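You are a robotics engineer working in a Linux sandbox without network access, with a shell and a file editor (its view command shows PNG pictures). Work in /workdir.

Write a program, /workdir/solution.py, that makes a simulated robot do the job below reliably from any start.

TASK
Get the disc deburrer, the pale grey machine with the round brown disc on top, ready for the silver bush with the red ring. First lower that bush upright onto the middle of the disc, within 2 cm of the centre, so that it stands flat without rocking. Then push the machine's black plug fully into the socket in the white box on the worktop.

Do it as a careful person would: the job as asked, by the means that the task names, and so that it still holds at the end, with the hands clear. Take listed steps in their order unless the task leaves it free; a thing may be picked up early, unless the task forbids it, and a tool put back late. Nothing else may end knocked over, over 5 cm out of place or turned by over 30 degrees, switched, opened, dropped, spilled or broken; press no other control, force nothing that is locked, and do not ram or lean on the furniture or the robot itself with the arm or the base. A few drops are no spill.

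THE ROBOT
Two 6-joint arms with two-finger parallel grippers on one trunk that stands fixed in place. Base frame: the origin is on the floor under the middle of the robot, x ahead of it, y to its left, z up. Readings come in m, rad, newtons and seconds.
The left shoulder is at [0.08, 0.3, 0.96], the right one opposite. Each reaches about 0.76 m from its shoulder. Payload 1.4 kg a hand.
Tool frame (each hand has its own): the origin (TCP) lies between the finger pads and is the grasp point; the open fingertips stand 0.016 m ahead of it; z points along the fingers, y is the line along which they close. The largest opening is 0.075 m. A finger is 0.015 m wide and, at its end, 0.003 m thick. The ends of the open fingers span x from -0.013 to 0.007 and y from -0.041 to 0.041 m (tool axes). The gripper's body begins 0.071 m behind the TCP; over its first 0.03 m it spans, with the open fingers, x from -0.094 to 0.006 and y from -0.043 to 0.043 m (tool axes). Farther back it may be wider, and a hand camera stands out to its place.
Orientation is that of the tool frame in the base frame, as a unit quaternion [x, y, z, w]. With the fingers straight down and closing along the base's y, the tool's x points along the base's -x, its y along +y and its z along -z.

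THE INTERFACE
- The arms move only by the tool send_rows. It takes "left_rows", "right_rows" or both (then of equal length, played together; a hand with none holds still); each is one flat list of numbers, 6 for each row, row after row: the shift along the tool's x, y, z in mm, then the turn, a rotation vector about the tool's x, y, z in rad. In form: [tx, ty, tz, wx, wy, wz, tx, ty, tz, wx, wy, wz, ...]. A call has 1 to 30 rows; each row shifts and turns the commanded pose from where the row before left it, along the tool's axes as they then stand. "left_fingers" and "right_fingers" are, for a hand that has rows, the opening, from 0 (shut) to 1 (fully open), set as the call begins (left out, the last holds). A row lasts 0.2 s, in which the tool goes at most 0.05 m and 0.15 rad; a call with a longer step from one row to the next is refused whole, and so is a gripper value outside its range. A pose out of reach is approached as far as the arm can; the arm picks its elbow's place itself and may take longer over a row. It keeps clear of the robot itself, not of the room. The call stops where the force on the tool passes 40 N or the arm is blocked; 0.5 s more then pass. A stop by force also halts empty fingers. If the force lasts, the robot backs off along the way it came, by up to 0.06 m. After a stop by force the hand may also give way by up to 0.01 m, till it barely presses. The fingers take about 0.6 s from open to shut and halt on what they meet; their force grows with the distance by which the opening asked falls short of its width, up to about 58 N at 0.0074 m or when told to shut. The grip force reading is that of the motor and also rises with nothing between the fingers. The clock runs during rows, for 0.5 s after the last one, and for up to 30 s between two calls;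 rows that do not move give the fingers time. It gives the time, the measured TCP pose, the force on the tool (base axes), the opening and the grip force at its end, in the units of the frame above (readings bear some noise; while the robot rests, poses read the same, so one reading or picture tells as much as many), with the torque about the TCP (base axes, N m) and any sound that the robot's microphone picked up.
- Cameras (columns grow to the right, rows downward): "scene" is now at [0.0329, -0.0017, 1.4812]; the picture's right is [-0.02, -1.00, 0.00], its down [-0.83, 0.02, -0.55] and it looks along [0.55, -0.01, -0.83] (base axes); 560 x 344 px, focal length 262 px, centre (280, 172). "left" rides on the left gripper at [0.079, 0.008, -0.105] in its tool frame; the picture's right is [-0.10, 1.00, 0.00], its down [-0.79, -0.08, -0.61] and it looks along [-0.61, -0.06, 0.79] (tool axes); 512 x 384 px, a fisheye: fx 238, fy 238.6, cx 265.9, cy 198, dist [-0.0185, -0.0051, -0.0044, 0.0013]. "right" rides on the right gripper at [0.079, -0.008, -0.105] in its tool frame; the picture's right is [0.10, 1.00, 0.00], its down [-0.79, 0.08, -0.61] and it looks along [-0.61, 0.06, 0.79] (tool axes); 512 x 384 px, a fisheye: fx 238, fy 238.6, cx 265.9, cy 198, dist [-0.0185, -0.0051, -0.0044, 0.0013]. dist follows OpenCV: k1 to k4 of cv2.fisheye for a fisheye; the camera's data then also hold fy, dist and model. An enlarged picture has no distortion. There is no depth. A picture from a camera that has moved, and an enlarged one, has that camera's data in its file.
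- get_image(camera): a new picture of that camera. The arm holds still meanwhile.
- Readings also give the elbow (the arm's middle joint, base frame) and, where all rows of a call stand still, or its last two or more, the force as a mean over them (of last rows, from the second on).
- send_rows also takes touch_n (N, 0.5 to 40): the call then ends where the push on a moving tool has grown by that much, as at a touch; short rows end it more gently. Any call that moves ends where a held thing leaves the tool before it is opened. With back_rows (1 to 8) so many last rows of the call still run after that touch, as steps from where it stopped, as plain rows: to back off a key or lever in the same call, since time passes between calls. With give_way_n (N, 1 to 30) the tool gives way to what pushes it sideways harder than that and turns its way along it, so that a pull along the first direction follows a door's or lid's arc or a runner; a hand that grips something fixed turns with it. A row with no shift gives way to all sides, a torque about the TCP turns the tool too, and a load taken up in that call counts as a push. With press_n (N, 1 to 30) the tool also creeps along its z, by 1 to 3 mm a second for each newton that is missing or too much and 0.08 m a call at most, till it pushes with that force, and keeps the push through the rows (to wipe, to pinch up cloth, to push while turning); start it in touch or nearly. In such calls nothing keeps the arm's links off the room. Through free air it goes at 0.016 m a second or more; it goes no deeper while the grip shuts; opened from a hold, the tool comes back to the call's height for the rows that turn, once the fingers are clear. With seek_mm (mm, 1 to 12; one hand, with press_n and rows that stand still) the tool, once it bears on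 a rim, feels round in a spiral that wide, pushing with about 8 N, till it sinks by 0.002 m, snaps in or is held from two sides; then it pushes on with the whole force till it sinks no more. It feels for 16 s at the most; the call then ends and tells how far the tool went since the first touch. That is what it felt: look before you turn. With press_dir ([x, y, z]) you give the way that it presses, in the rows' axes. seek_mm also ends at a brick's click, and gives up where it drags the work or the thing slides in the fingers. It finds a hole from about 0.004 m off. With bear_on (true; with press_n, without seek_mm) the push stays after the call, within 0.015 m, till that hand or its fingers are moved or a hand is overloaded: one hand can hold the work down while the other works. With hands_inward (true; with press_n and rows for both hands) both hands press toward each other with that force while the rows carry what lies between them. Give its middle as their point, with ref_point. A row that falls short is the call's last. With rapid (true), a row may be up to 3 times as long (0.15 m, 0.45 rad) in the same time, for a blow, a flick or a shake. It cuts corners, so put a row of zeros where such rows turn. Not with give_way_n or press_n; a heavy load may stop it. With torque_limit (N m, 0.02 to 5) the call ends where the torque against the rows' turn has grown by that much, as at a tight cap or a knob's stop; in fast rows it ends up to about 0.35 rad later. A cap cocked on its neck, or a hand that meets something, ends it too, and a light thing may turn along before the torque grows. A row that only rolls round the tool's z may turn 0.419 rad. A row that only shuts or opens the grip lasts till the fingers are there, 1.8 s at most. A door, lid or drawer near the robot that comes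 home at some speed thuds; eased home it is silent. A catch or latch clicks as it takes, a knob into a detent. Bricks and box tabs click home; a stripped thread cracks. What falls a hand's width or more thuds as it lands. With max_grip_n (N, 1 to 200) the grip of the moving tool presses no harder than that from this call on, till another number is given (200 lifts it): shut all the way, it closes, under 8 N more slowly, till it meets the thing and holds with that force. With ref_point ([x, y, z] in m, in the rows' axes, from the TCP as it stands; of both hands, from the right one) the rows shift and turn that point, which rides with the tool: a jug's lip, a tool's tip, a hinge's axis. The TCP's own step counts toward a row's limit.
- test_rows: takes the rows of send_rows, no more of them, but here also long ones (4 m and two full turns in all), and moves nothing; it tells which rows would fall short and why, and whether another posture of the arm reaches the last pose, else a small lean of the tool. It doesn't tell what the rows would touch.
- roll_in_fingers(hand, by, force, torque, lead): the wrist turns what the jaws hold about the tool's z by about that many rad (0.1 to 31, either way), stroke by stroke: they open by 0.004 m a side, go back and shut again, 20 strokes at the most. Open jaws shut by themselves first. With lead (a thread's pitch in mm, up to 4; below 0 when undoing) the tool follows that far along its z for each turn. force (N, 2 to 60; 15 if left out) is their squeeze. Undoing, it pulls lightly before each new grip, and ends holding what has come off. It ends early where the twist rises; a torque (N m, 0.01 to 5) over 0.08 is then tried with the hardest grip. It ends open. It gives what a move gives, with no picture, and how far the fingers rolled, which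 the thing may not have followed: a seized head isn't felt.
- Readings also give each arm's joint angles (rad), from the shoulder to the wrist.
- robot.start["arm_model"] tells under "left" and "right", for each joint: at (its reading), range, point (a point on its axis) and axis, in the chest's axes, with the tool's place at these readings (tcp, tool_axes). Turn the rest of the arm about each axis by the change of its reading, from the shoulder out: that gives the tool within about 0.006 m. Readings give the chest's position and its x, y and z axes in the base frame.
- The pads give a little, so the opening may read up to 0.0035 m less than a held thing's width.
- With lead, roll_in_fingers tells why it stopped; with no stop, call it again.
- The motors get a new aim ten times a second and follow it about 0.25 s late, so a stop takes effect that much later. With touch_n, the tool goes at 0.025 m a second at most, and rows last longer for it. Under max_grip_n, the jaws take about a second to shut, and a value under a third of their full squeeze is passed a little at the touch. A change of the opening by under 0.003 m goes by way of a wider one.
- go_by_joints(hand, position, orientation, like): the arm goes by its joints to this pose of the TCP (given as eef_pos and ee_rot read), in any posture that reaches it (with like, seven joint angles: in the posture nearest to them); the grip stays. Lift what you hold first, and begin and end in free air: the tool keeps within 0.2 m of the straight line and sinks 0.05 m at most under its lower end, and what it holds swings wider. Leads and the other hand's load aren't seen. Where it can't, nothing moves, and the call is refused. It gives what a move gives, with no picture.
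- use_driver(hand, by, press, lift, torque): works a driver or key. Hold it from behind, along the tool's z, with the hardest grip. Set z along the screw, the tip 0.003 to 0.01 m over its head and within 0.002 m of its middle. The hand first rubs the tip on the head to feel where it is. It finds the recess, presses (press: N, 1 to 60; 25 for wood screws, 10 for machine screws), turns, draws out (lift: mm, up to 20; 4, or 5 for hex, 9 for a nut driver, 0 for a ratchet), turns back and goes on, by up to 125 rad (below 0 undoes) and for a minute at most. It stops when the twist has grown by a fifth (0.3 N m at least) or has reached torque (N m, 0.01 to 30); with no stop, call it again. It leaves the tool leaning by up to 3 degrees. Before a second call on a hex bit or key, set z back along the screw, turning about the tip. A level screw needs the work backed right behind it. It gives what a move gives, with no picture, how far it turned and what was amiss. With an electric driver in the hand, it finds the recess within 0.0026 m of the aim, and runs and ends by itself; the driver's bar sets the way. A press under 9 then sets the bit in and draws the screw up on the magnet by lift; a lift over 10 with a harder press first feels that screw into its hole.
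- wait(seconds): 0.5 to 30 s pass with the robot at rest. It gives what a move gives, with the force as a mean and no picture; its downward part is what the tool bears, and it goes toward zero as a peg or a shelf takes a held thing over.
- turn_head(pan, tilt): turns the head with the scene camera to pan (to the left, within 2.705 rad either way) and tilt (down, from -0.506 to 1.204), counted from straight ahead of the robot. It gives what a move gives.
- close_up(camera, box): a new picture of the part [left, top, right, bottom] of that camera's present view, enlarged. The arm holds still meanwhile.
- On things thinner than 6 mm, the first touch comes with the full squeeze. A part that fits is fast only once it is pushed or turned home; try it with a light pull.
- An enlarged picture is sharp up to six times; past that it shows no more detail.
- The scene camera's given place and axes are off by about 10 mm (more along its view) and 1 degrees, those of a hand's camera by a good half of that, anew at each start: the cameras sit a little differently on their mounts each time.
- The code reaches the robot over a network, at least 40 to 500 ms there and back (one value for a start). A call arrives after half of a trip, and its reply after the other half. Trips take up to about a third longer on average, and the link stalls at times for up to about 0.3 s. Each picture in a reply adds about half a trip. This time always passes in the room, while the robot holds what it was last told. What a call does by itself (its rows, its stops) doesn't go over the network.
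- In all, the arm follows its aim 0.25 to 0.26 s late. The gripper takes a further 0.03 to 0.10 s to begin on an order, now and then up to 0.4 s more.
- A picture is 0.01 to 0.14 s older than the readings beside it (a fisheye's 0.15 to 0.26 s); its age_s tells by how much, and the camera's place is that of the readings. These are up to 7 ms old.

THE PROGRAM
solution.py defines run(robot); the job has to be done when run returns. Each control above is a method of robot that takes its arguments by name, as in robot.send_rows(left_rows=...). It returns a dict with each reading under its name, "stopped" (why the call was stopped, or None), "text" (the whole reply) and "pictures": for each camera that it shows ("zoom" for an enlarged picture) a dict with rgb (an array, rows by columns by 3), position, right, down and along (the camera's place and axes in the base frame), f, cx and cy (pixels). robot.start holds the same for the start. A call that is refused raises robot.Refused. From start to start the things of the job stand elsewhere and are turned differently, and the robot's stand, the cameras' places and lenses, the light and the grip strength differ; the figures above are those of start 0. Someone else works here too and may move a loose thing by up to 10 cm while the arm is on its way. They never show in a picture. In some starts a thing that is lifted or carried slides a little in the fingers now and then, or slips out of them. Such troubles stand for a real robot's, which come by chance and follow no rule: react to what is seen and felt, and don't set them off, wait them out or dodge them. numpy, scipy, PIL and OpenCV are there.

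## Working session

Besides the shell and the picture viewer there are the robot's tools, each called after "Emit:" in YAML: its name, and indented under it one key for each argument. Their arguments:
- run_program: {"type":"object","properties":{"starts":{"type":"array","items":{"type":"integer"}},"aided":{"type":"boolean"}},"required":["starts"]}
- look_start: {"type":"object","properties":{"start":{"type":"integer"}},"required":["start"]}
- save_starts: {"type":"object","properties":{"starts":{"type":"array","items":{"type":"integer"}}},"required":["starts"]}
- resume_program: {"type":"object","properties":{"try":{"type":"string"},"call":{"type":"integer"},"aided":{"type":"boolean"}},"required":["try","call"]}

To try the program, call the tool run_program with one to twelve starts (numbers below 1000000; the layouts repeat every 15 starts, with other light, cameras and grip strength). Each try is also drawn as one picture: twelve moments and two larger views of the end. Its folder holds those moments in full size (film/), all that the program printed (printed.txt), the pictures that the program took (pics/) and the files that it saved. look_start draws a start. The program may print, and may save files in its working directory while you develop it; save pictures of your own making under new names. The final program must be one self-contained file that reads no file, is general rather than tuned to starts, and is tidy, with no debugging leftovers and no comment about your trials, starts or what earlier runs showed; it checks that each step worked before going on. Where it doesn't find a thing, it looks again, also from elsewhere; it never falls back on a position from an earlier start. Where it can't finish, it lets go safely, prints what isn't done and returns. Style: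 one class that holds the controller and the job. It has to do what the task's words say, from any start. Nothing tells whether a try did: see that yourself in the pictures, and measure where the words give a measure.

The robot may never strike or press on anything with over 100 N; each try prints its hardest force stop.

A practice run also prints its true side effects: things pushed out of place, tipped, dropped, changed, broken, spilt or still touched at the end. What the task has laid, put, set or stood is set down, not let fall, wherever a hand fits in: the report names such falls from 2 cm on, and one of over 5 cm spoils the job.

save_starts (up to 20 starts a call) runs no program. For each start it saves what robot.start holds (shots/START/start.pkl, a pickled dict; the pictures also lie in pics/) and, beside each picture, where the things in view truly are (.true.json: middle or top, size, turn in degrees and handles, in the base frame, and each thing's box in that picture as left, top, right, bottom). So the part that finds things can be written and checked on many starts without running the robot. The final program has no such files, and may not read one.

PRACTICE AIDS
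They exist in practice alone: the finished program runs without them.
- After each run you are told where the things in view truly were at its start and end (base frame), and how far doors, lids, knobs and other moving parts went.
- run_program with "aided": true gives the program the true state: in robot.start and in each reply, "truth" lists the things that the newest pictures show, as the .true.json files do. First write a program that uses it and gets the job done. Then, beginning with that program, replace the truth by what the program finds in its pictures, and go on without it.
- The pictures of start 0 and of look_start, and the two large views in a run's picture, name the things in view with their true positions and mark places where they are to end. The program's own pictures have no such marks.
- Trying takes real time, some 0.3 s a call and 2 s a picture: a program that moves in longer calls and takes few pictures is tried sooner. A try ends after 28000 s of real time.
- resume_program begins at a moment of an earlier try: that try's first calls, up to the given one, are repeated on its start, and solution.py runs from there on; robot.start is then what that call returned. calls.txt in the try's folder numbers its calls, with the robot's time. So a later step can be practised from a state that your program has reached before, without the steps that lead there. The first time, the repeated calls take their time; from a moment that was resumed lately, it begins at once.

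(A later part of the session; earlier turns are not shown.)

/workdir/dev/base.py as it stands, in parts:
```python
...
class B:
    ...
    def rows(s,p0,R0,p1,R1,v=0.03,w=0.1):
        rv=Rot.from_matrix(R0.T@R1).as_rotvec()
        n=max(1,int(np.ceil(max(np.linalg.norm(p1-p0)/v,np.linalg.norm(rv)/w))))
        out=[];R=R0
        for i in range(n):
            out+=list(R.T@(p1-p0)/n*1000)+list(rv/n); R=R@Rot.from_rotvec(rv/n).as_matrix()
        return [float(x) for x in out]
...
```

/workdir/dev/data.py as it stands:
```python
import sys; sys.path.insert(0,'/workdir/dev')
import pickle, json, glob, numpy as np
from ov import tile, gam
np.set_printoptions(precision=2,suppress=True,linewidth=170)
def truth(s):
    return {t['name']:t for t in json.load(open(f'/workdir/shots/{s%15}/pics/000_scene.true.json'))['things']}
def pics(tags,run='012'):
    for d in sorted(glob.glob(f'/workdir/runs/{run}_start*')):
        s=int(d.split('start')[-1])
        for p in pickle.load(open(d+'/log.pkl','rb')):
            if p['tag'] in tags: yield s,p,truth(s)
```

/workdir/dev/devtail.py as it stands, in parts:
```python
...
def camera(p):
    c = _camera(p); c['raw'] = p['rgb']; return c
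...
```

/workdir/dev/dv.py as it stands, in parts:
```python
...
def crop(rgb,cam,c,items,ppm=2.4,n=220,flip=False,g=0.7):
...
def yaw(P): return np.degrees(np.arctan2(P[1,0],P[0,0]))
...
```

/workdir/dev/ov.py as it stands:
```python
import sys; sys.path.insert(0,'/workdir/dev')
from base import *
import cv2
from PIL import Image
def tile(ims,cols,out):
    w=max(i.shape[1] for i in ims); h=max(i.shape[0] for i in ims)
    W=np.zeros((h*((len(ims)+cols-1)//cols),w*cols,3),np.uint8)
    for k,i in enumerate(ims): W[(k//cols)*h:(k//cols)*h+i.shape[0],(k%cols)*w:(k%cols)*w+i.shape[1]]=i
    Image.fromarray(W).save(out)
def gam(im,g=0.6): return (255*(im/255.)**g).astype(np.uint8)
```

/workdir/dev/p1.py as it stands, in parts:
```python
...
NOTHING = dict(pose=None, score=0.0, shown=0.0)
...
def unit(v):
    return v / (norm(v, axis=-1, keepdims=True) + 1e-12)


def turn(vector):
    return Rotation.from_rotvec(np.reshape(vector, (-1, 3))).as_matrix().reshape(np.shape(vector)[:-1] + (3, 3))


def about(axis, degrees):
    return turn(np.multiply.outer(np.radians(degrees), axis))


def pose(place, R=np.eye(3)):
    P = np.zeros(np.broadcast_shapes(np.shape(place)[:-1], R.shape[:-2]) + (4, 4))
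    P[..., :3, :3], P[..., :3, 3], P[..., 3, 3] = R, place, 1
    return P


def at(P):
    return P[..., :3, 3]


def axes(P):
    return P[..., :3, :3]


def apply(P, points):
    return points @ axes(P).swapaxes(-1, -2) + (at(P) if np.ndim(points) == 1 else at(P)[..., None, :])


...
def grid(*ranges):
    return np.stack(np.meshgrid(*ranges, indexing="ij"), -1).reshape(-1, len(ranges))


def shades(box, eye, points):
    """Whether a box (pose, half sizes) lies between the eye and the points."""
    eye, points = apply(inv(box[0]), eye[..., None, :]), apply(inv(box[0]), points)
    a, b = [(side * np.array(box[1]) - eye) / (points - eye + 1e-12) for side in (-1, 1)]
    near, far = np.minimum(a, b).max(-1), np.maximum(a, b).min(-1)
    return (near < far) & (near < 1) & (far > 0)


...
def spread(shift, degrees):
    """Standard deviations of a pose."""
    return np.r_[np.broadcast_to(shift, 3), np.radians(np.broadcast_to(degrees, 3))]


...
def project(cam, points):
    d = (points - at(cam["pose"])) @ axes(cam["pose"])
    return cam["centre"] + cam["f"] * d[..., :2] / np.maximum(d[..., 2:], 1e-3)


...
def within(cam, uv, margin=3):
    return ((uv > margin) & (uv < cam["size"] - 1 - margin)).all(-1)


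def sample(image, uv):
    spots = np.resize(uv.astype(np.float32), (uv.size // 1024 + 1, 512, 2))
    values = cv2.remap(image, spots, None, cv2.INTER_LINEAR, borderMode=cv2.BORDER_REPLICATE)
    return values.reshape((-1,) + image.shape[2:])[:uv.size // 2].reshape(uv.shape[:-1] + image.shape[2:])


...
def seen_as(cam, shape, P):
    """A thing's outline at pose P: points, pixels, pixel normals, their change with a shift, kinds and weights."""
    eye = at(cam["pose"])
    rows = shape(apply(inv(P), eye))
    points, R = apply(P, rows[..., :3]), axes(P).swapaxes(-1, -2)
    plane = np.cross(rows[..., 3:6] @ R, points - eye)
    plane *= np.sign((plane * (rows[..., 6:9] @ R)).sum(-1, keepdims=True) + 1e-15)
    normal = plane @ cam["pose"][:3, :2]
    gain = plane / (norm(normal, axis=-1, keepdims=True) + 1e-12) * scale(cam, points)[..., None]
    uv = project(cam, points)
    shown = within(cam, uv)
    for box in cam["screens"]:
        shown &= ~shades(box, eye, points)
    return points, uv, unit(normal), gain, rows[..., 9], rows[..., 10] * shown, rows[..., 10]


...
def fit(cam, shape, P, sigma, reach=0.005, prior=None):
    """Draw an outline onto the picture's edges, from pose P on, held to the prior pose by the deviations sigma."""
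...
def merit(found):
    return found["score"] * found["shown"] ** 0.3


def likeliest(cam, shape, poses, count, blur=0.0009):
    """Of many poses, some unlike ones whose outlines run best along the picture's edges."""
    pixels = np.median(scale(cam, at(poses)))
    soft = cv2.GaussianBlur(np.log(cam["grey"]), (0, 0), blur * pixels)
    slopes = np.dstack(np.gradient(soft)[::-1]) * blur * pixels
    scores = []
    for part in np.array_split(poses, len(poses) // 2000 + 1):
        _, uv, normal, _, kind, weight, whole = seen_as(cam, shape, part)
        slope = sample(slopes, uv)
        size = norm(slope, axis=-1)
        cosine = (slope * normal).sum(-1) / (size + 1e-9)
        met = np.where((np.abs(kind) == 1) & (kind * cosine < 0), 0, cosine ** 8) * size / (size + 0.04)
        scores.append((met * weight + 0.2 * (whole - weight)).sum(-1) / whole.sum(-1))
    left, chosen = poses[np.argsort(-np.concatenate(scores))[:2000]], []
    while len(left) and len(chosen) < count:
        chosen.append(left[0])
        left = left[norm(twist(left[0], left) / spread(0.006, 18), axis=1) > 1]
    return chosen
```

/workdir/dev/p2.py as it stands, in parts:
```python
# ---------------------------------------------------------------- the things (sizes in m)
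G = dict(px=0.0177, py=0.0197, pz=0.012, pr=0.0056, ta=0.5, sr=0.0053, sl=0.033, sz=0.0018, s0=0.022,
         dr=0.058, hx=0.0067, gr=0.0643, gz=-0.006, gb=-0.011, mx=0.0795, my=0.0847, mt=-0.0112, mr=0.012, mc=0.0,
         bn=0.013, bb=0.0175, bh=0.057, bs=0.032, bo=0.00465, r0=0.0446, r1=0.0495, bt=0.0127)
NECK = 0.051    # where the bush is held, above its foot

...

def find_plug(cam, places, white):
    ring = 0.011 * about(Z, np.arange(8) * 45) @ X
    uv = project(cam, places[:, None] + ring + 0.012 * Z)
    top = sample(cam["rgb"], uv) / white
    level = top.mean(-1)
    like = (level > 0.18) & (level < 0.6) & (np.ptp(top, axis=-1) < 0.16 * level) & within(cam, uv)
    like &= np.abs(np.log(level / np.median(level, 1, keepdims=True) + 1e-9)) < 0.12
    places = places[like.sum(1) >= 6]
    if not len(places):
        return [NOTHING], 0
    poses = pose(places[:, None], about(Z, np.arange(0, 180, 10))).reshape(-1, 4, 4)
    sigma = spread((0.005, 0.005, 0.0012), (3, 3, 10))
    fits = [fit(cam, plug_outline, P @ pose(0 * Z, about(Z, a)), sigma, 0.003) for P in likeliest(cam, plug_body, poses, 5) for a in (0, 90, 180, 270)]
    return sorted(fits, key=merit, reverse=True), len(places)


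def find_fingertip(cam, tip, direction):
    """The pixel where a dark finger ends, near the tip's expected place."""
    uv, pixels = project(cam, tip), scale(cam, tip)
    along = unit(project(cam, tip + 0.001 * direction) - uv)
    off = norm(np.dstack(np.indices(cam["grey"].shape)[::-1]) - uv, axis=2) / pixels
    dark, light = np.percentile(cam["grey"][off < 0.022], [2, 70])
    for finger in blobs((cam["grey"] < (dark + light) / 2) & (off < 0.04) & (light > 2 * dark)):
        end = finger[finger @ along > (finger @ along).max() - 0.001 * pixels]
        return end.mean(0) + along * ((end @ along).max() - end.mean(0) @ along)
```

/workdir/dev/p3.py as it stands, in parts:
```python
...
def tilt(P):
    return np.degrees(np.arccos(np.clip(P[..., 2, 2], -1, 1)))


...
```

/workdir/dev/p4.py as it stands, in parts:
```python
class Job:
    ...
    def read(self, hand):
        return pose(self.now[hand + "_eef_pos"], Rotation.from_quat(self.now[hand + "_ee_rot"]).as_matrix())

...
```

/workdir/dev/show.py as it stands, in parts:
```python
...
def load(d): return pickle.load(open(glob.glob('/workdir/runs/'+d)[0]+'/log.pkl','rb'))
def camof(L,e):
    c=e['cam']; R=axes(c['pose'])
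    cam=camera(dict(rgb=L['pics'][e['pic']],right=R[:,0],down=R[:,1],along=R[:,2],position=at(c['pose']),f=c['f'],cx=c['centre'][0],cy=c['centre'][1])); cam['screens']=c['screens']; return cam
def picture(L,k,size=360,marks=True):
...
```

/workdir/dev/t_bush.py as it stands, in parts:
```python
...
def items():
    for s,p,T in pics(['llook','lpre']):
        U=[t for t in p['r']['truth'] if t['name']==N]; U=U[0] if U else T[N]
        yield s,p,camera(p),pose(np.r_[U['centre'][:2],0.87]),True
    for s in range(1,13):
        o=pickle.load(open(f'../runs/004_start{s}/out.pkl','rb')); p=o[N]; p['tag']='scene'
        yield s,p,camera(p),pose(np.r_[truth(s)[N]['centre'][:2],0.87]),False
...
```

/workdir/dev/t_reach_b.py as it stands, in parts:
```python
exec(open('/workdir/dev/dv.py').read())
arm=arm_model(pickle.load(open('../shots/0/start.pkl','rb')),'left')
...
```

Emit:
resume_program:
  try: "runs/014_start10"
  call: 20
  aided: true

```text
start 10: the program ran to its end; ended at 33 s after 6 calls; force stops 0; side effects: none; picture: runs/015_start10/film.png
truly, at the start (base frame, m): red-ringed short bush middle [0.524, 0.077, 0.899], turned 143.0 degrees; abrasive disc middle [0.547, -0.05, 0.961], turned to 0.0 degrees (shut 0.0, open 360.0); disc deburrer plug middle [0.599, -0.232, 0.891], turned 114.0 degrees; socket middle [0.507, -0.197, 0.898], turned 90.0 degrees; disc deburrer cord middle [0.617, -0.189, 0.887]; reject bin middle [0.59, 0.21, 0.915], turned 90.0 degrees; suction head middle [0.545, -0.58, 0.89], turned 90.0 degrees; vent button middle [0.545, -0.58, 0.922], slid to -0.0 (shut 0.0, open 0.003); machined bush middle [0.75, -0.192, 0.902], turned 90.0 degrees; finished part carrier middle [0.75, -0.16, 0.876],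 turned 90.0 degrees; square cover plate middle [0.826, -0.36, 0.871], turned 86.0 degrees; machined bush middle [0.818, -0.192, 0.902], turned 90.0 degrees
truly, at the end (base frame, m): red-ringed short bush middle [0.518, 0.084, 0.899], turned 138.0 degrees; abrasive disc middle [0.547, -0.05, 0.961], turned to 0.0 degrees (shut 0.0, open 360.0); disc deburrer plug middle [0.599, -0.232, 0.891], turned 114.0 degrees; socket middle [0.507, -0.197, 0.898], turned 90.0 degrees; reject bin middle [0.59, 0.21, 0.915], turned 90.0 degrees; disc deburrer cord middle [0.617, -0.189, 0.887]; parts scale middle [0.82, 0.04, 0.879], turned 90.0 degrees; suction head middle [0.545, -0.58, 0.89], turned 90.0 degrees; vent button middle [0.545, -0.58, 0.922], slid to -0.0 (shut 0.0, open 0.003); lid middle [0.83, 0.22, 0.933], turned 90.0 degrees; finished part carrier middle [0.75, -0.16, 0.876], turned 90.0 degrees; sample tin middle [0.83, 0.22, 0.9], turned 90.0 degrees; machined bush middle [0.75, -0.192, 0.902], turned 90.0 degrees; machined bush middle [0.818, -0.127, 0.902], turned 90.0 degrees; machined bush middle [0.818, -0.192, 0.902], turned 90.0 degrees; square cover plate middle [0.826, -0.36, 0.871], turned 86.0 degrees
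truly, parts that move: abrasive disc turns from 0 (shut) to 360 (open) degrees: 0 at the start, 0 to 0 on the way, 0 at the end; vent button slides from 0 (shut) to 3 (open) mm: -0 at the start, -0 to -0 on the way, -0 at the end
25.8 [0.5315 0.0787 0.9058] 0.0252 34.4 [-0.2, 0.5, 0.6] None [([0.524, 0.077, 0.899], 0)]
26.9 [0.5313 0.0789 0.9062] 0.0252 34.6 [0.8, 0.0, -2.5] None [([0.524, 0.077, 0.899], 0)]
28.0 [0.5279 0.0807 0.907 ] 0.0252 34.7 [0.1, -0.6, -3.5] None [([0.52, 0.079, 0.899], 2)]
29.1 [0.5253 0.0824 0.9076] 0.0252 34.3 [-0.7, -0.4, -4.5] None [([0.517, 0.081, 0.9], 3)]
30.2 [0.5243 0.0832 0.9137] 0.0252 34.6 [-1.9, 0.2, -4.0] None [([0.516, 0.081, 0.905], 3)]
31.3 [0.5239 0.0828 0.9226] 0.0252 35.0 [0.7, -0.3, -4.6] None [([0.516, 0.081, 0.914], 3)]
33.3 [0.5277 0.0812 0.9392] 0.0 45.9 [0.7, -0.4, 0.3] stopped in row 2 (left hand): the held thing left the tool; the commanded pose is now the measured one [([0.518, 0.084, 0.899], 0)]
s: [0.3968, -0.3035, 0.8851]
right_ee_rot: [0.0, 1.0, -0.003, 0.0]
right_ft_force: [0.5, 0.3, 0.4]
right_wrist_torque: [0.04, 0.0, -0.03]
right_gripper_width: 0.0749
right_gripper_force: 0.1
right_joint angles: [-0.007, 0.466, 0.0, 1.628, 1.047, 1.578, -0.005]
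right_elbow: [0.199, -0.3011, 1.1962]
left joints allow a turn about the tool's z of: [2.094, -1.92]
chest position: [0.0001, -0.0001, 0.96]
chest axes: [[1.0, 0.0, 0.0], [0.0, 1.0, 0.0], [0.0, 0.0, 1.0]]
head pan, tilt: [-0.028, 0.845]
stopped in row 2 (left hand): the held thing left the tool; the commanded pose is now the measured one
```

```bash
cd /workdir; cat > solution.py <<'E'
import numpy as np
from scipy.spatial.transform import Rotation as R
def run(robot):
    r=robot.start
    def show(r):
        t=[t for t in r.get('truth',[]) if 'red-r' in t['name']]
        print(r['time_s'],np.round(r['left_eef_pos'],4),r['left_gripper_width'],r['left_gripper_force'],r['left_ft_force'],r['stopped'],[(x['centre'],x['tilt']) for x in t])
    r=robot.send_rows(left_rows=[0]*18,left_fingers=0,max_grip_n=200)
    show(r)
    for k in range(10):
        up=R.from_quat(r['left_ee_rot']).inv().apply([0,0,1.])*(4 if k else 12)
        r=robot.send_rows(left_rows=[*up,0,0,0]*2); show(r)
        if r['stopped']: break
E
```

```text
(no output)
```

Emit:
resume_program:
  try: "runs/014_start10"
  call: 20
  aided: true

```text
start 10: the program ran to its end; ended at 38 s after 11 calls; force stops 0; side effects: bush is still touched; picture: runs/016_start10/film.png
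truly, at the start (base frame, m): red-ringed short bush middle [0.524, 0.077, 0.899], turned 143.0 degrees; abrasive disc middle [0.547, -0.05, 0.961], turned to 0.0 degrees (shut 0.0, open 360.0); disc deburrer plug middle [0.599, -0.232, 0.891], turned 114.0 degrees; socket middle [0.507, -0.197, 0.898], turned 90.0 degrees; disc deburrer cord middle [0.617, -0.189, 0.887]; reject bin middle [0.59, 0.21, 0.915], turned 90.0 degrees; suction head middle [0.545, -0.58, 0.89], turned 90.0 degrees; vent button middle [0.545, -0.58, 0.922], slid to -0.0 (shut 0.0, open 0.003); machined bush middle [0.75, -0.192, 0.902], turned 90.0 degrees; finished part carrier middle [0.75, -0.16, 0.876], turned 90.0 degrees; square cover plate middle [0.826, -0.36, 0.871], turned 86.0 degrees; machined bush middle [0.818, -0.192, 0.902], turned 90.0 degrees
truly, at the end (base frame, m): red-ringed short bush middle [0.516, 0.082, 0.969], turned 143.0 degrees; abrasive disc middle [0.547, -0.05, 0.961], turned to 0.0 degrees (shut 0.0, open 360.0); disc deburrer plug middle [0.599, -0.232, 0.891], turned 114.0 degrees; socket middle [0.507, -0.197, 0.898], turned 90.0 degrees; brass chip middle [0.555, 0.115, 0.871], turned 168.0 degrees; reject bin middle [0.59, 0.21, 0.915], turned 90.0 degrees; disc deburrer cord middle [0.617, -0.189, 0.887]; suction head middle [0.545, -0.58, 0.89], turned 90.0 degrees; vent button middle [0.545, -0.58, 0.922], slid to -0.0 (shut 0.0, open 0.003); parts scale middle [0.82, 0.04, 0.879], turned 90.0 degrees; lid middle [0.83, 0.22, 0.933], turned 90.0 degrees; finished part carrier middle [0.75, -0.16, 0.876], turned 90.0 degrees; sample tin middle [0.83, 0.22, 0.9], turned 90.0 degrees; machined bush middle [0.75, -0.192, 0.902], turned 90.0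 degrees; machined bush middle [0.818, -0.127, 0.902], turned 90.0 degrees; machined bush middle [0.818, -0.192, 0.902], turned 90.0 degrees
truly, parts that move: abrasive disc turns from 0 (shut) to 360 (open) degrees: 0 at the start, 0 to 0 on the way, 0 at the end; vent button slides from 0 (shut) to 3 (open) mm: -0 at the start, -0 to -0 on the way, -0 at the end
27.1 [0.5313 0.0785 0.9058] 0.0248 58.9 [-0.5, 0.7, 1.0] None [([0.524, 0.077, 0.899], 0)]
28.2 [0.5244 0.0817 0.9079] 0.0248 58.5 [-0.1, 0.5, -5.9] None [([0.517, 0.081, 0.9], 3)]
29.4 [0.5241 0.0826 0.9137] 0.0248 58.6 [-0.9, 1.4, -4.6] None [([0.516, 0.082, 0.906], 3)]
30.5 [0.5243 0.0826 0.9217] 0.0248 58.4 [-0.6, 0.0, -5.6] None [([0.516, 0.082, 0.913], 3)]
31.6 [0.524  0.0828 0.9292] 0.0248 59.4 [-0.1, 0.4, -4.0] None [([0.516, 0.082, 0.921], 3)]
32.7 [0.5242 0.0828 0.9373] 0.0248 59.3 [0.0, 0.9, -4.6] None [([0.516, 0.082, 0.929], 3)]
33.9 [0.5242 0.0828 0.9458] 0.0248 59.1 [-0.6, 0.8, -3.4] None [([0.516, 0.082, 0.938], 3)]
35.0 [0.5233 0.0833 0.9525] 0.0248 59.1 [-0.7, 0.4, -3.9] None [([0.515, 0.082, 0.944], 3)]
36.1 [0.5238 0.0845 0.9604] 0.0248 58.7 [-3.1, 1.3, -4.3] None [([0.515, 0.082, 0.952], 3)]
37.3 [0.5232 0.0835 0.9681] 0.0248 58.8 [-0.1, 0.7, -4.4] None [([0.515, 0.083, 0.96], 3)]
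38.4 [0.5237 0.0832 0.9769] 0.0248 58.7 [-1.1, 0.5, -3.7] None [([0.516, 0.082, 0.969], 3)]
```

```bash
cd /workdir/dev
ls ../runs/008_start4 ../runs/008_start4/pics | head -40; python3 - <<'E'
exec(open('/workdir/dev/show.py').read().split("if __name__")[0])
ims=[]
for d in ('013_start7','013_start44','013_start8'):
    L=load(d); print(d,[(e['pic'],e['tag']) for e in L['log'] if e['fn']!='snap'][4:])
    n=len(L['pics']); ims+=[picture(L,k,320,False) for k in (n-5,n-4,n-3,n-1)]
tile(ims,4,'t.png')
E
```

```text
../runs/008_start4:
calls.txt
film
film.png
log.pkl
pics
printed.txt
solution.py

../runs/008_start4/pics:
000_left.json
000_left.png
000_right.json
000_right.png
000_scene.json
000_scene.png
002_scene.json
002_scene.png
008_zoom.json
008_zoom.png
011_zoom.json
011_zoom.png
014_zoom.json
014_zoom.png
016_zoom.json
016_zoom.png
020_zoom.json
020_zoom.png
023_zoom.json
023_zoom.png
025_zoom.json
025_zoom.png
027_zoom.json
027_zoom.png
031_zoom.json
031_zoom.png
032_zoom.json
032_zoom.png
013_start7 [(4, ''), (5, 'pre'), (5, 'pre'), (6, 'near'), (6, 'near'), (7, 'at'), (9, 'grip'), (11, 'lift'), (13, 'over10'), (14, 'over40'), (15, 'over70'), (16, 'down'), (18, 'open'), (20, 'left'), (20, 'left')]
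013_start44 [(4, ''), (5, 'pre'), (5, 'pre'), (6, 'near'), (6, 'near'), (7, 'at'), (9, 'grip'), (11, 'lift'), (13, 'over0'), (14, 'down'), (16, 'open'), (18, 'left'), (18, 'left')]
013_start8 [(4, ''), (5, 'pre'), (5, 'pre'), (6, 'near'), (6, 'near'), (7, 'at'), (9, 'grip'), (11, 'lift'), (13, 'over0'), (14, 'over-25'), (15, 'down'), (17, 'open'), (19, 'left'), (19, 'left')]
```

View /workdir/dev/t.png

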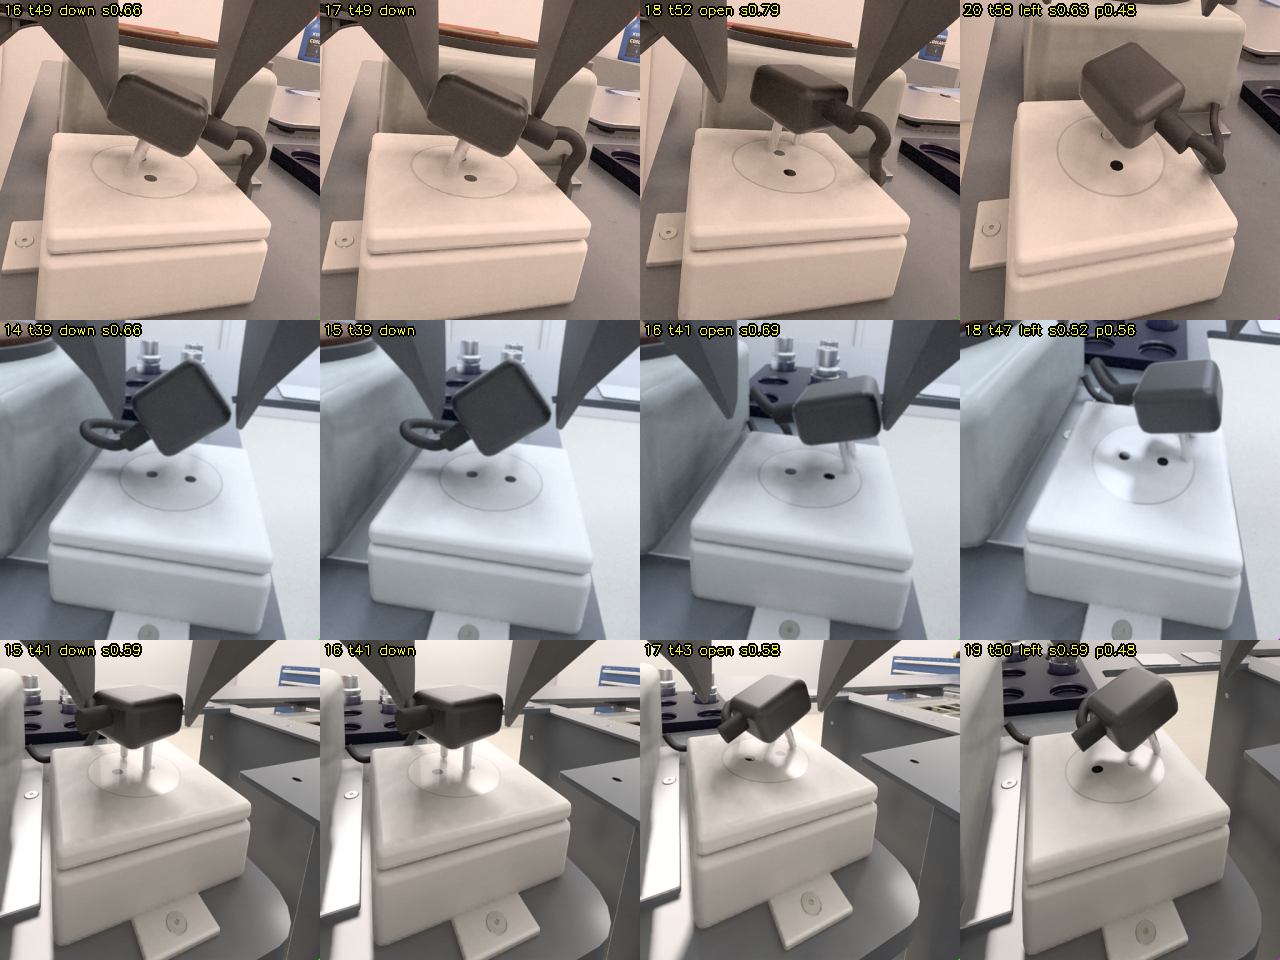

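```bash
cd /workdir/dev; python3 - <<'E'
exec(open('/workdir/dev/dv.py').read())
ims={}
for s,p,T in pics(['plug']):
    cam=camera(p); c=np.array(T['disc deburrer plug']['centre'])
    im=crop(p['rgb'],cam,np.array(T['socket']['centre'])+[0.09,0.01,0],[],ppm=1.6,n=256,g=0.6).copy(); cv2.putText(im,str(s),(3,16),0,0.6,(255,255,0),2); ims[s%15]=im
for s in range(1,13):
    if s in ims: continue
    o=pickle.load(open(f'../runs/004_start{s}/out.pkl','rb')); p=o['disc deburrer plug']; T=truth(s); cam=camera(p)
    im=crop(p['rgb'],cam,np.array(T['socket']['centre'])+[0.09,0.01,0],[],ppm=1.6,n=256,g=0.6).copy(); cv2.putText(im,str(s),(3,16),0,0.6,(255,255,0),2); ims[s]=im
tile([ims[k] for k in sorted(ims)],5,'t.png')
for s in range(15):
    T=truth(s); S=np.r_[T['socket']['centre'][:2],0.87]
    c=T.get('disc deburrer cord')
    if c: print(s,T['disc deburrer plug']['yaw']-90,((np.array(T['disc deburrer plug']['centre'])-S)*1000).round(),((np.array(c['corners'])-S)*1000).round().tolist(),c['top_z'])
E
```

```text
0 -91.0 [75. 30. 21.] [[78.0, -28.0, 35.0], [80.0, -29.0, 28.0], [98.0, 59.0, 20.0], [98.0, 59.0, 20.0]] 0.914
1 -99.0 [ 73. -13.  21.] [[68.0, -42.0, 33.0], [79.0, -39.0, 39.0], [98.0, 59.0, 20.0], [98.0, 59.0, 20.0]] 0.909
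2 -55.0 [109.   7.  21.] [[93.0, 50.0, 10.0], [138.0, -33.0, 27.0], [139.0, -32.0, 34.0], [98.0, 59.0, 20.0]] 0.908
3 -65.0 [94. 12. 21.] [[98.0, 59.0, 20.0], [116.0, -33.0, 29.0], [116.0, -33.0, 29.0], [98.0, 59.0, 20.0]] 0.908
4 -1.0 [89.  9. 21.] [[83.0, 16.0, 5.0], [92.0, -7.0, 10.0], [135.0, 7.0, 31.0], [98.0, 59.0, 20.0]] 0.908
5 -219.0 [ 81. -19.  21.] [[31.0, 25.0, 52.0], [58.0, 0.0, 33.0], [98.0, 59.0, 20.0], [98.0, 59.0, 20.0]] 0.922
6 64.0 [95.  7. 21.] [[80.0, 18.0, 3.0], [93.0, 6.0, 11.0], [118.0, 48.0, 35.0], [98.0, 59.0, 20.0]] 0.91
8 -223.0 [85. -5. 22.] [[62.0, 16.0, 36.0], [82.0, -8.0, 17.0], [98.0, 59.0, 20.0], [98.0, 59.0, 20.0]] 0.915
9 -117.0 [103.   2.  21.] [[89.0, 45.0, 8.0], [89.0, -24.0, 34.0], [113.0, -13.0, 35.0], [98.0, 59.0, 20.0]] 0.908
10 24.0 [ 92. -35.  21.] [[90.0, 44.0, 8.0], [119.0, -23.0, 34.0], [139.0, -11.0, 34.0], [98.0, 59.0, 20.0]] 0.911
11 -238.0 [109.  26.  21.] [[70.0, 1.0, 13.0], [71.0, 0.0, 20.0], [98.0, 59.0, 20.0], [98.0, 59.0, 20.0]] 0.914
14 -167.0 [ 87. -32.  21.] [[56.0, -42.0, 29.0], [56.0, -42.0, 29.0], [98.0, 59.0, 20.0], [98.0, 59.0, 20.0]] 0.914
```

View /workdir/dev/t.png

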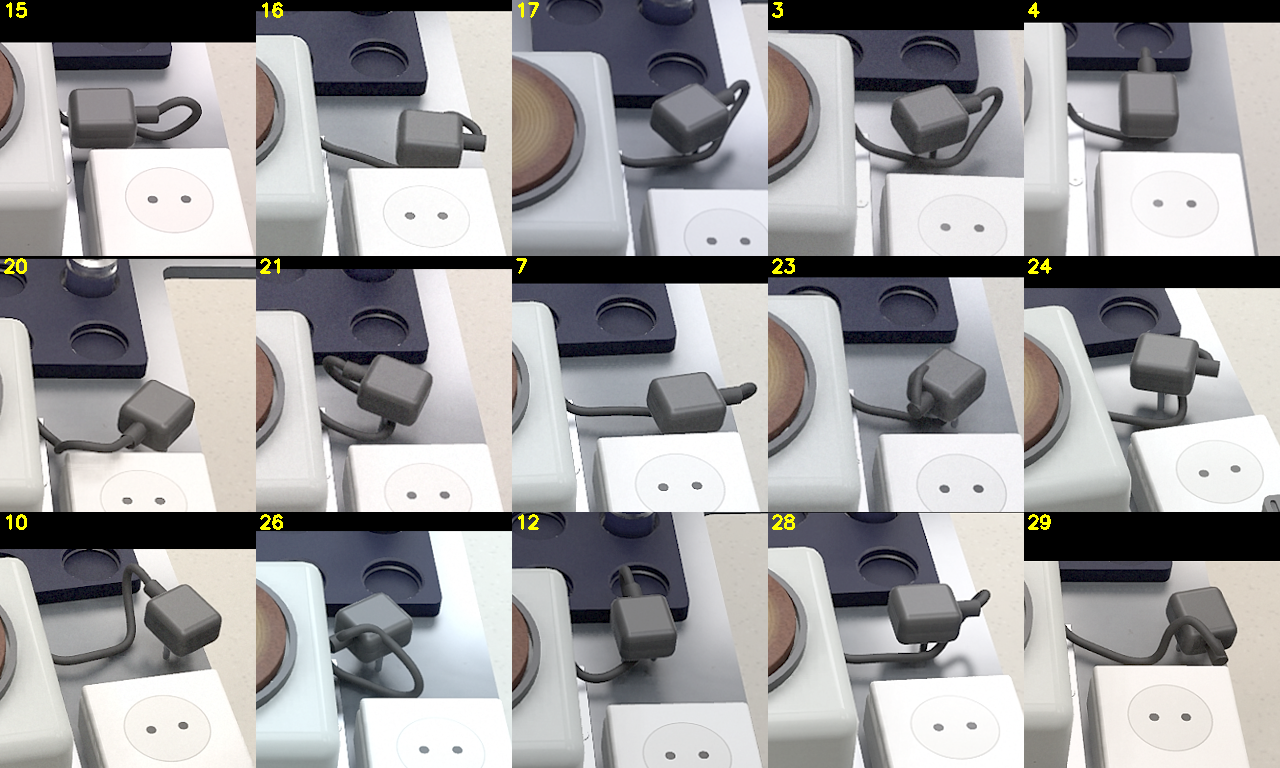

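```bash
cd /workdir/dev
python3 - <<'E'
s=open('p2.py').read()
a=s.index('def find_plug('); b=s.index('def find_fingertip')
s=s[:a]+'''def leanings(most, step):
    """Turns about level axes, up to so many degrees."""
    steps = np.arange(-most, most + 1, step)
    turns = grid(steps, steps, [0])
    return turn(np.radians(turns[norm(turns, axis=1) <= most]))


def resting(places, R):
    """Poses of the plug, turned by each R, with its lowest point at each place's height."""
    ends = np.vstack([grid((-0.0095, 0.0095), [0], [-PINS]), grid((-0.018, 0.018), (-0.02, 0.02), (-0.012, 0.012))])
    R = R.reshape(-1, 3, 3)
    return pose(places[:, None] - (R[:, 2] @ ends.T).min(1)[:, None] * Z, R).reshape(-1, 4, 4)


def find_plug(cam, poses, white, sigma, stub=np.zeros(3)):
    """The likeliest of these poses of the plug. A stub that points the expected way is preferred."""
    core = 0.008 * about(Z, np.arange(6) * 60) @ X @ axes(cam["pose"]).T
    uv = project(cam, at(poses)[:, None] + core)
    poses = poses[((sample(cam["grey"], uv) < 0.62 * white) & within(cam, uv)).all(1)]
    guesses = likeliest(cam, plug_body, poses, 6) if len(poses) else []
    fits = [fit(cam, plug_outline, P @ pose(0 * Z, R), sigma, 0.003) for P in guesses for R in about(Z, np.arange(4) * 90)]
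    return max((f for f in fits if f["score"]), key=lambda f: merit(f) - 0.03 * f["pose"][:3, 1] @ stub, default=NOTHING)


'''+s[b:]
s=s.replace("NECK = 0.051 ","PINS = 0.0312   # from the middle of the plug's body to the tips of its pins\nNECK = 0.051 ")
open('p2.py','w').write(s)
E
cat > t_plug3.py <<'E'
exec(open('/workdir/dev/show.py').read().split("if __name__")[0])
ims=[]
for d in ('013_start7','013_start44','013_start8'):
    L=load(d); st=L['state']; S=st['socket']; S0=np.r_[truth(int(d.split('start')[1]))['socket']['centre'][:2],0.909]
    for e in L['log']:
        if e['fn']=='find_socket' and e['tag'] in('pre','near','at','grip','open','left'):
            cam=camof(L,e); o=e['out']
            cam['pose']=S@inv(o['pose'])@cam['pose'] if False else [x for x in L['log'] if x['fn'] in('snap','find_plug') and x['t']==e['t']][0]['cam']['pose']
            cam['screens']=[st['boxes']['socket'],st['boxes']['case']]
            t=[x for x in e['truth'] if x['name']=='disc deburrer plug'][0]; c=np.array(t['centre'])-S0+at(S)
            z=S[2,3] if e['tag'] in('open','left') else st['table']
            white=np.median(sample(cam['grey'],project(cam,apply(S,0.033*about(Z,np.arange(12)*30)@X))))
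            off=np.arange(-0.028,0.029,0.004)
            poses=resting(grid(c[0]+off+0.001,c[1]+off-0.002,[z]),leanings(45,15)[:,None]@about(Z,np.arange(0,180,15)))
            t0=time.time(); f=find_plug(cam,poses,white,spread((0.005,0.005,0.002),8)); P=f['pose']
            print(d,e['tag'],len(poses),'%.1fs %.2f'%(time.time()-t0,f['score']),((apply(P,-0.0103*Z)-c)*1000).round(),'yaw %.0f tilt %.0f'%(yaw(P),tilt(P)),t['yaw'],t['tilt'])
            ims.append(crop(L['pics'][e['pic']],cam,c+0.008*Z,[(plug_outline,P,(255,0,255))],ppm=2.4,n=210,flip=True))
tile(ims,6,'t.png')
E
python3 t_plug3.py
```

```text
013_start7 pre 78300 2.0s 0.74 [2. 2. 0.] yaw 32 tilt 35 12.0 4
013_start7 near 78300 2.0s 0.83 [ 2. -2. -1.] yaw 103 tilt 31 12.0 4
013_start7 at 78300 0.5s 0.78 [29. -6.  4.] yaw -179 tilt 15 11.0 25
013_start7 grip 78300 0.5s 0.73 [ 28. -21.   4.] yaw 106 tilt 18 5.0 20
013_start7 open 78300 2.4s 0.68 [-1. -0. -0.] yaw 26 tilt 6 29.0 7
013_start7 left 78300 2.0s 0.72 [ 1.  2. -2.] yaw 26 tilt 19 27.0 17
013_start44 pre 78300 2.3s 0.69 [5. 3. 1.] yaw 160 tilt 31 -77.0 7
013_start44 near 78300 2.3s 0.74 [16. -8. -2.] yaw 119 tilt 26 -77.0 7
013_start44 at 78300 2.2s 0.72 [ -4. -11.  -1.] yaw 110 tilt 41 -120.0 6
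013_start44 grip 78300 2.1s 0.74 [ -3. -10.  -0.] yaw 109 tilt 41 -119.0 6
013_start44 open 78300 1.9s 0.76 [-3. -0. -0.] yaw 174 tilt 17 173.0 18
013_start44 left 78300 1.6s 0.77 [-2. -1.  0.] yaw 171 tilt 17 172.0 17
013_start8 pre 78300 2.1s 0.65 [-17.  26.   0.] yaw 78 tilt 44 -133.0 5
013_start8 near 78300 2.0s 0.63 [ 4. 13. -3.] yaw 110 tilt 42 -133.0 5
013_start8 at 78300 1.4s 0.78 [ 6. -5. -2.] yaw 76 tilt 16 -133.0 5
013_start8 grip 78300 1.5s 0.78 [-6. -3. -2.] yaw 92 tilt 15 -133.0 5
013_start8 open 78300 0.7s 0.65 [ 11. -27.  -6.] yaw 61 tilt 43 -165.0 26
013_start8 left 78300 1.1s 0.81 [-2.  0. -1.] yaw -165 tilt 26 -164.0 25
```

View /workdir/dev/t.png

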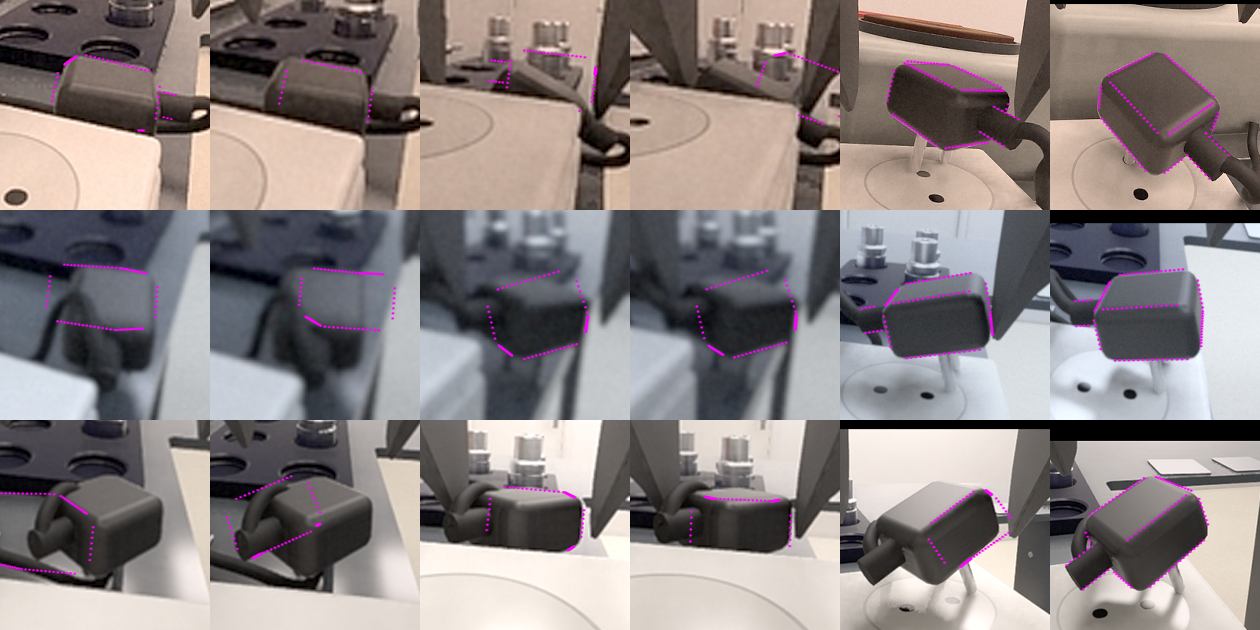

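```bash
cd /workdir/dev; cat t_plug.py | head -40; python3 - <<'E'
exec(open('/workdir/dev/dv.py').read())
ims=[]
for s,p,T in pics(['rlook','rpre']):
    cam=camera(p); U={t['name']:t for t in p['r']['truth']}
    c=np.array(U.get('disc deburrer plug',T['disc deburrer plug'])['centre'])
    if p['tag']=='rpre': 
        im=gam(p['rgb'],0.7)[::-1,::-1]; im=cv2.resize(im,(256,256),interpolation=cv2.INTER_AREA).copy(); cv2.putText(im,str(s),(3,16),0,0.6,(255,255,0),2); ims.append(im)
tile(ims,5,'t.png')
E
```

```text
exec(open('/workdir/dev/dv.py').read())
def items():
  for s,tag,p,oc,P,S,sc in pickle.load(open('plugs.pkl','rb')):
    if s==28 and tag!='plug': continue
    cam=camera(p); cam['pose']=pose(oc['eye'],oc['axes'].T)
    cam['screens']=[(pose(S-0.0195*Z),(0.043,0.043,0.0205)),(pose(np.r_[S[0]+0.0425,S[1]+0.147,0.9125]),(0.0775,0.088,0.0425))]
    yield s,tag,p,cam,P,S
if __name__=='__main__':
  ims=[];out=[]
  for s,tag,p,cam,P,S in sorted(items(),key=lambda i:i[1]):
    white=np.median(sample(cam['rgb'],project(cam,S+0.033*about(Z,np.arange(12)*30)@X)),0)
    t=time.time()
    places=grid(np.arange(0.05,0.2,0.003)+S[0],np.arange(-0.08,0.06,0.003)+S[1],[0.9012])
    F,n=find_plug(cam,places,white)
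    f=F[0]; Q=f['pose']; c=np.array(P['centre'])+0.0103*Z
    other=[g for g in F if abs((yaw(g['pose'])-yaw(Q)+180)%360-180)>30][0]
    print(s,tag,n,'%.1fs'%(time.time()-t),'score %.2f shown %.2f'%(f['score'],f['shown']),(at(Q)-c)*1000,'dyaw %.0f'%((yaw(Q)-P['yaw']+180)%360-180),'tilt %.0f/%d'%(np.degrees(np.arccos(Q[2,2])),P['tilt']),'| %.2f vs %.2f at %.0f'%(merit(f),merit(other),(yaw(other['pose'])-yaw(Q)+180)%360-180))
    ims.append(crop(p['rgb'],cam,c,[(plug_outline,Q,(0,255,0))],flip=tag!='plug'))
  tile(ims,5,'t.png')
```

View /workdir/dev/t.png

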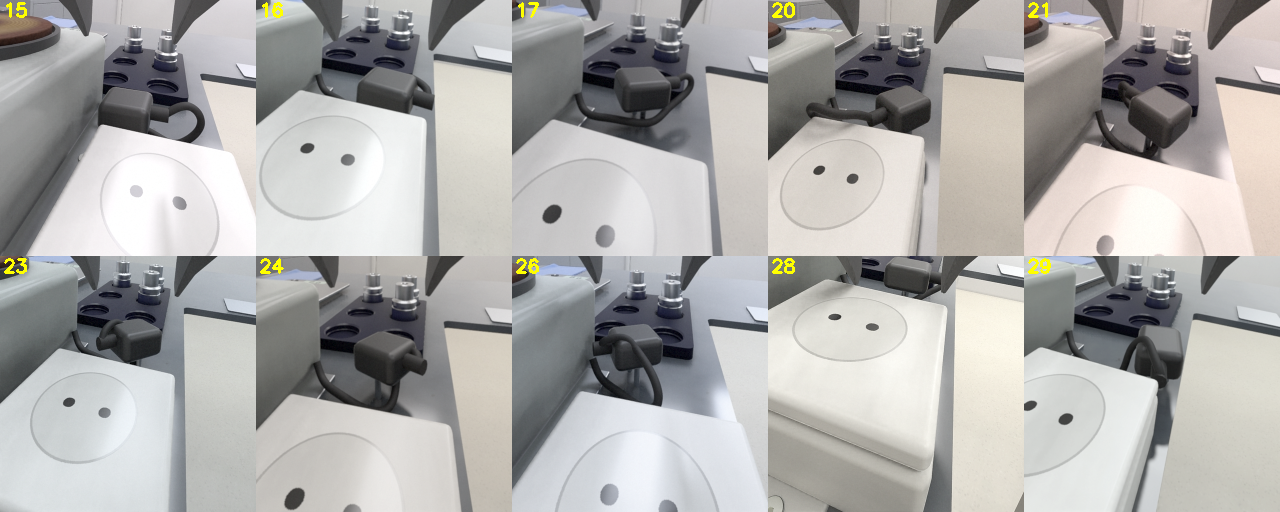

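```bash
cd /workdir/dev; python3 - <<'E'
s=open('p1.py').read()
s=s.replace('''    return points, uv, unit(normal), gain, rows[..., 9], rows[..., 10] * shown, rows[..., 10]
''','''    weight = rows[..., 10] * norm(plane, axis=-1) / norm(points - eye, axis=-1)
    return points, uv, unit(normal), gain, rows[..., 9], weight * shown, weight
''')
s=s.replace('''    return found["score"] * found["shown"] ** 0.3
''','''    return (found["score"] - 0.25) * found["shown"] ** 0.6
''')
open('p1.py','w').write(s)
s=open('p2.py').read()
a=s.index('def find_plug('); b=s.index('def find_fingertip')
s=s[:a]+'''def plainness(cam, poses, white):
    """How far the faces of a plug at these poses would be dark, colourless and even (0 to 1)."""
    eye, half, spots = at(cam["pose"]), np.array([G['px'], G['py'], G['pz']]), grid([1], (-1, 0, 1), (-1, 0, 1))
    toward = unit(((eye - at(poses))[:, None] @ axes(poses))[:, 0])
    faces = np.array([np.roll(spots, k, 1) * (half - 0.006 * (np.arange(3) != k)) for k in range(3)])
    points = apply(poses, (faces * np.sign(toward)[:, None, None]).reshape(-1, 27, 3))
    uv = project(cam, points)
    weight = np.repeat(np.abs(toward) / half, 9, 1) * within(cam, uv)
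    for box in cam["screens"]:
        weight *= ~shades(box, eye, points)
    colour = (sample(cam["rgb"], uv).reshape(-1, 3, 9, 3) + 10) / (white + 10)
    level = colour.mean(-1)
    odd = (np.log(level / np.median(level, -1, keepdims=True)) / G['e1']) ** 2 + (np.ptp(colour, axis=-1) / level / G['e2']) ** 2
    return ((np.exp(-odd) * (level < 0.62)).reshape(-1, 27) * weight).sum(1) / (weight.sum(1) + 1e-9)


def find_plug(cam, poses, white, sigma, stub=np.zeros(3)):
    """The likeliest of these poses of the plug. A stub that points the expected way is preferred."""
    poses = poses[sample(cam["grey"], project(cam, at(poses))) < 0.65 * white.mean()]
    if not len(poses):
        return NOTHING
    plain = np.concatenate([plainness(cam, part, white) for part in np.array_split(poses, len(poses) // 5000 + 1)])
    use = plain > 0.6 * plain.max()
    guesses = likeliest(cam, plug_body, poses[use], 8, boost=plain[use] ** G['e3'])
    fits = [fit(cam, plug_outline, P @ pose(0 * Z, R), sigma, 0.003) for P in guesses for R in about(Z, np.arange(4) * 90)]
    fits = [dict(f, plain=plainness(cam, f["pose"][None], white)[0]) for f in fits if f["score"]]
    global ALL; ALL = fits
    return max(fits, key=lambda f: merit(f) * f["plain"] ** G['e3'] - 0.02 * f["pose"][:3, 1] @ stub, default=NOTHING)


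'''+s[b:]
s=s.replace("G = dict(","G = dict(e1=0.2, e2=0.3, e3=1, ")
open('p2.py','w').write(s)
s=open('p1.py').read()
s=s.replace("def likeliest(cam, shape, poses, count, blur=0.0009):","def likeliest(cam, shape, poses, count, blur=0.0009, boost=1):")
s=s.replace("np.argsort(-np.concatenate(scores))","np.argsort(-np.concatenate(scores) * boost)")
open('p1.py','w').write(s)
E
cat > t_plug3.py <<'E'
exec(open('/workdir/dev/show.py').read().split("if __name__")[0])
def items():
  for d in ('013_start7','013_start44','013_start8'):
    L=load(d); st=L['state']; S=st['socket']; S0=np.r_[truth(int(d.split('start')[1]))['socket']['centre'][:2],0.909]
    for e in L['log']:
        if e['fn']=='find_socket' and e['tag'] in('pre','near','open','left'):
            cam=camof(L,e)
            cam['pose']=[x for x in L['log'] if x['fn'] in('snap','find_plug') and x['t']==e['t']][0]['cam']['pose']
            cam['screens']=[st['boxes']['socket'],st['boxes']['case']]
            t=[x for x in e['truth'] if x['name']=='disc deburrer plug'][0]; c=np.array(t['centre'])-S0+at(S)
            yield d[9:]+e['tag'],L['pics'][e['pic']],cam,at(S),c,S[2,3] if e['tag'] in('open','left') else st['table'],t
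  for s,tag,p,oc,P,S,sc in sorted(pickle.load(open('plugs.pkl','rb')),key=lambda i:i[1]):
    if s==28 and tag!='plug': continue
    cam=camera(p); cam['pose']=pose(oc['eye'],oc['axes'].T)
    cam['screens']=[(pose(S-0.0195*Z),(0.043,0.043,0.0205)),(pose(np.r_[S[0]+0.0425,S[1]+0.147,0.9125]),(0.0775,0.088,0.0425))]
    yield '%d%s'%(s,tag),p['rgb'],cam,S,np.array(P['centre']),0.87,P
def one(it):
    name,rgb,cam,S,c,z,t=it
    white=np.median(sample(cam['rgb'],project(cam,S+0.033*about(Z,np.arange(12)*30)@X)),0)
    off=np.arange(-0.028,0.029,0.004)
    poses=resting(grid(c[0]+off+0.001,c[1]+off-0.002,[z]),leanings(45,15)[:,None]@about(Z,np.arange(0,180,15)))
    t0=time.time(); f=find_plug(cam,poses,white,spread((0.005,0.005,0.002),8)); P=f['pose']
    dy=(yaw(P)-t['yaw']+180)%360-180; d=(apply(P,-0.0103*Z)-c)*1000
    ok=abs(dy)<10 and norm(d)<6 and abs(tilt(P)-t['tilt'])<8
    line='%-8s %s %.1fs sc %.2f sh %.2f pl %.2f '%(name,'ok ' if ok else 'BAD',time.time()-t0,f['score'],f['shown'],f['plain'])+str(d.round())+' dyaw %.0f tilt %.0f/%d'%(dy,tilt(P),t['tilt'])
    return ok,line,crop(rgb,cam,c+0.008*Z,[(plug_outline,P,(255,0,255))],ppm=2.4,n=210,flip='plug' not in name)
if __name__=='__main__':
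    for a in sys.argv[1:]: exec('G.update(%s)'%a)
    from multiprocessing import Pool
    R=Pool(2).map(one,list(items()))
    print(sum(r[0] for r in R),len(R))
    for ok,line,im in R:
        if not ok: print(line)
    print(' '.join(r[1].split('sc ')[1][:4]+'/'+r[1].split('pl ')[1][:4] for r in R if r[0]))
    tile([r[2] for r in R if not r[0]] or [R[0][2]],6,'t.png')
E
export OMP_NUM_THREADS=1; time python3 t_plug3.py
```

```text
24 40
7pre     BAD 1.4s sc 0.77 sh 1.00 pl 0.67 [27.  3.  1.] dyaw 96 tilt 28/4
7near    BAD 1.5s sc 0.83 sh 1.00 pl 0.56 [ 6.  1. -2.] dyaw 91 tilt 34/4
7left    BAD 2.1s sc 0.56 sh 1.00 pl 0.75 [ 3.  9. -1.] dyaw 106 tilt 35/17
44pre    BAD 1.6s sc 0.64 sh 1.00 pl 0.81 [15. -9. -3.] dyaw -179 tilt 31/7
44near   BAD 1.6s sc 0.65 sh 1.00 pl 0.82 [21. -8. -7.] dyaw 165 tilt 34/7
8pre     BAD 1.6s sc 0.80 sh 1.00 pl 0.59 [ 1.  0. -1.] dyaw -180 tilt 4/5
8near    BAD 1.5s sc 0.77 sh 1.00 pl 0.63 [ 1.  1. -1.] dyaw 180 tilt 4/5
8open    BAD 1.4s sc 0.52 sh 1.00 pl 0.61 [  7. -20.  -6.] dyaw -145 tilt 41/26
15plug   BAD 1.6s sc 0.57 sh 1.00 pl 0.81 [ 9. -8. -1.] dyaw 71 tilt 49/2
23plug   BAD 2.0s sc 0.76 sh 1.00 pl 0.76 [-1. -1.  0.] dyaw 179 tilt 10/5
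15rlook  BAD 2.1s sc 0.76 sh 1.00 pl 0.88 [10.  7. -4.] dyaw 103 tilt 38/2
16rlook  BAD 1.7s sc 0.72 sh 1.00 pl 0.93 [13.  3. -6.] dyaw 97 tilt 42/0
20rlook  BAD 1.6s sc 0.59 sh 1.00 pl 0.77 [17. -4. -4.] dyaw -105 tilt 42/1
29rlook  BAD 1.7s sc 0.66 sh 1.00 pl 0.71 [13.  1. -3.] dyaw 178 tilt 31/7
20rpre   BAD 2.0s sc 0.78 sh 0.85 pl 0.85 [-0. -0.  0.] dyaw -179 tilt 2/1
29rpre   BAD 1.6s sc 0.74 sh 0.87 pl 0.60 [-3. -1.  1.] dyaw -178 tilt 4/7
0.74/0.58 0.74/0.82 0.76/0.76 0.82/0.49 0.84/0.95 0.78/0.82 0.86/0.71 0.81/0.89 0.82/0.92 0.77/0.61 0.81/0.86 0.84/0.75 0.81/0.83 0.78/0.71 0.79/0.74 0.84/0.70 0.80/0.67 0.80/0.72 0.85/0.82 0.85/0.88 0.82/0.80 0.80/0.76 0.76/0.60 0.78/0.61
real	0m37.916s
user	1m9.696s
sys	0m1.361s
```

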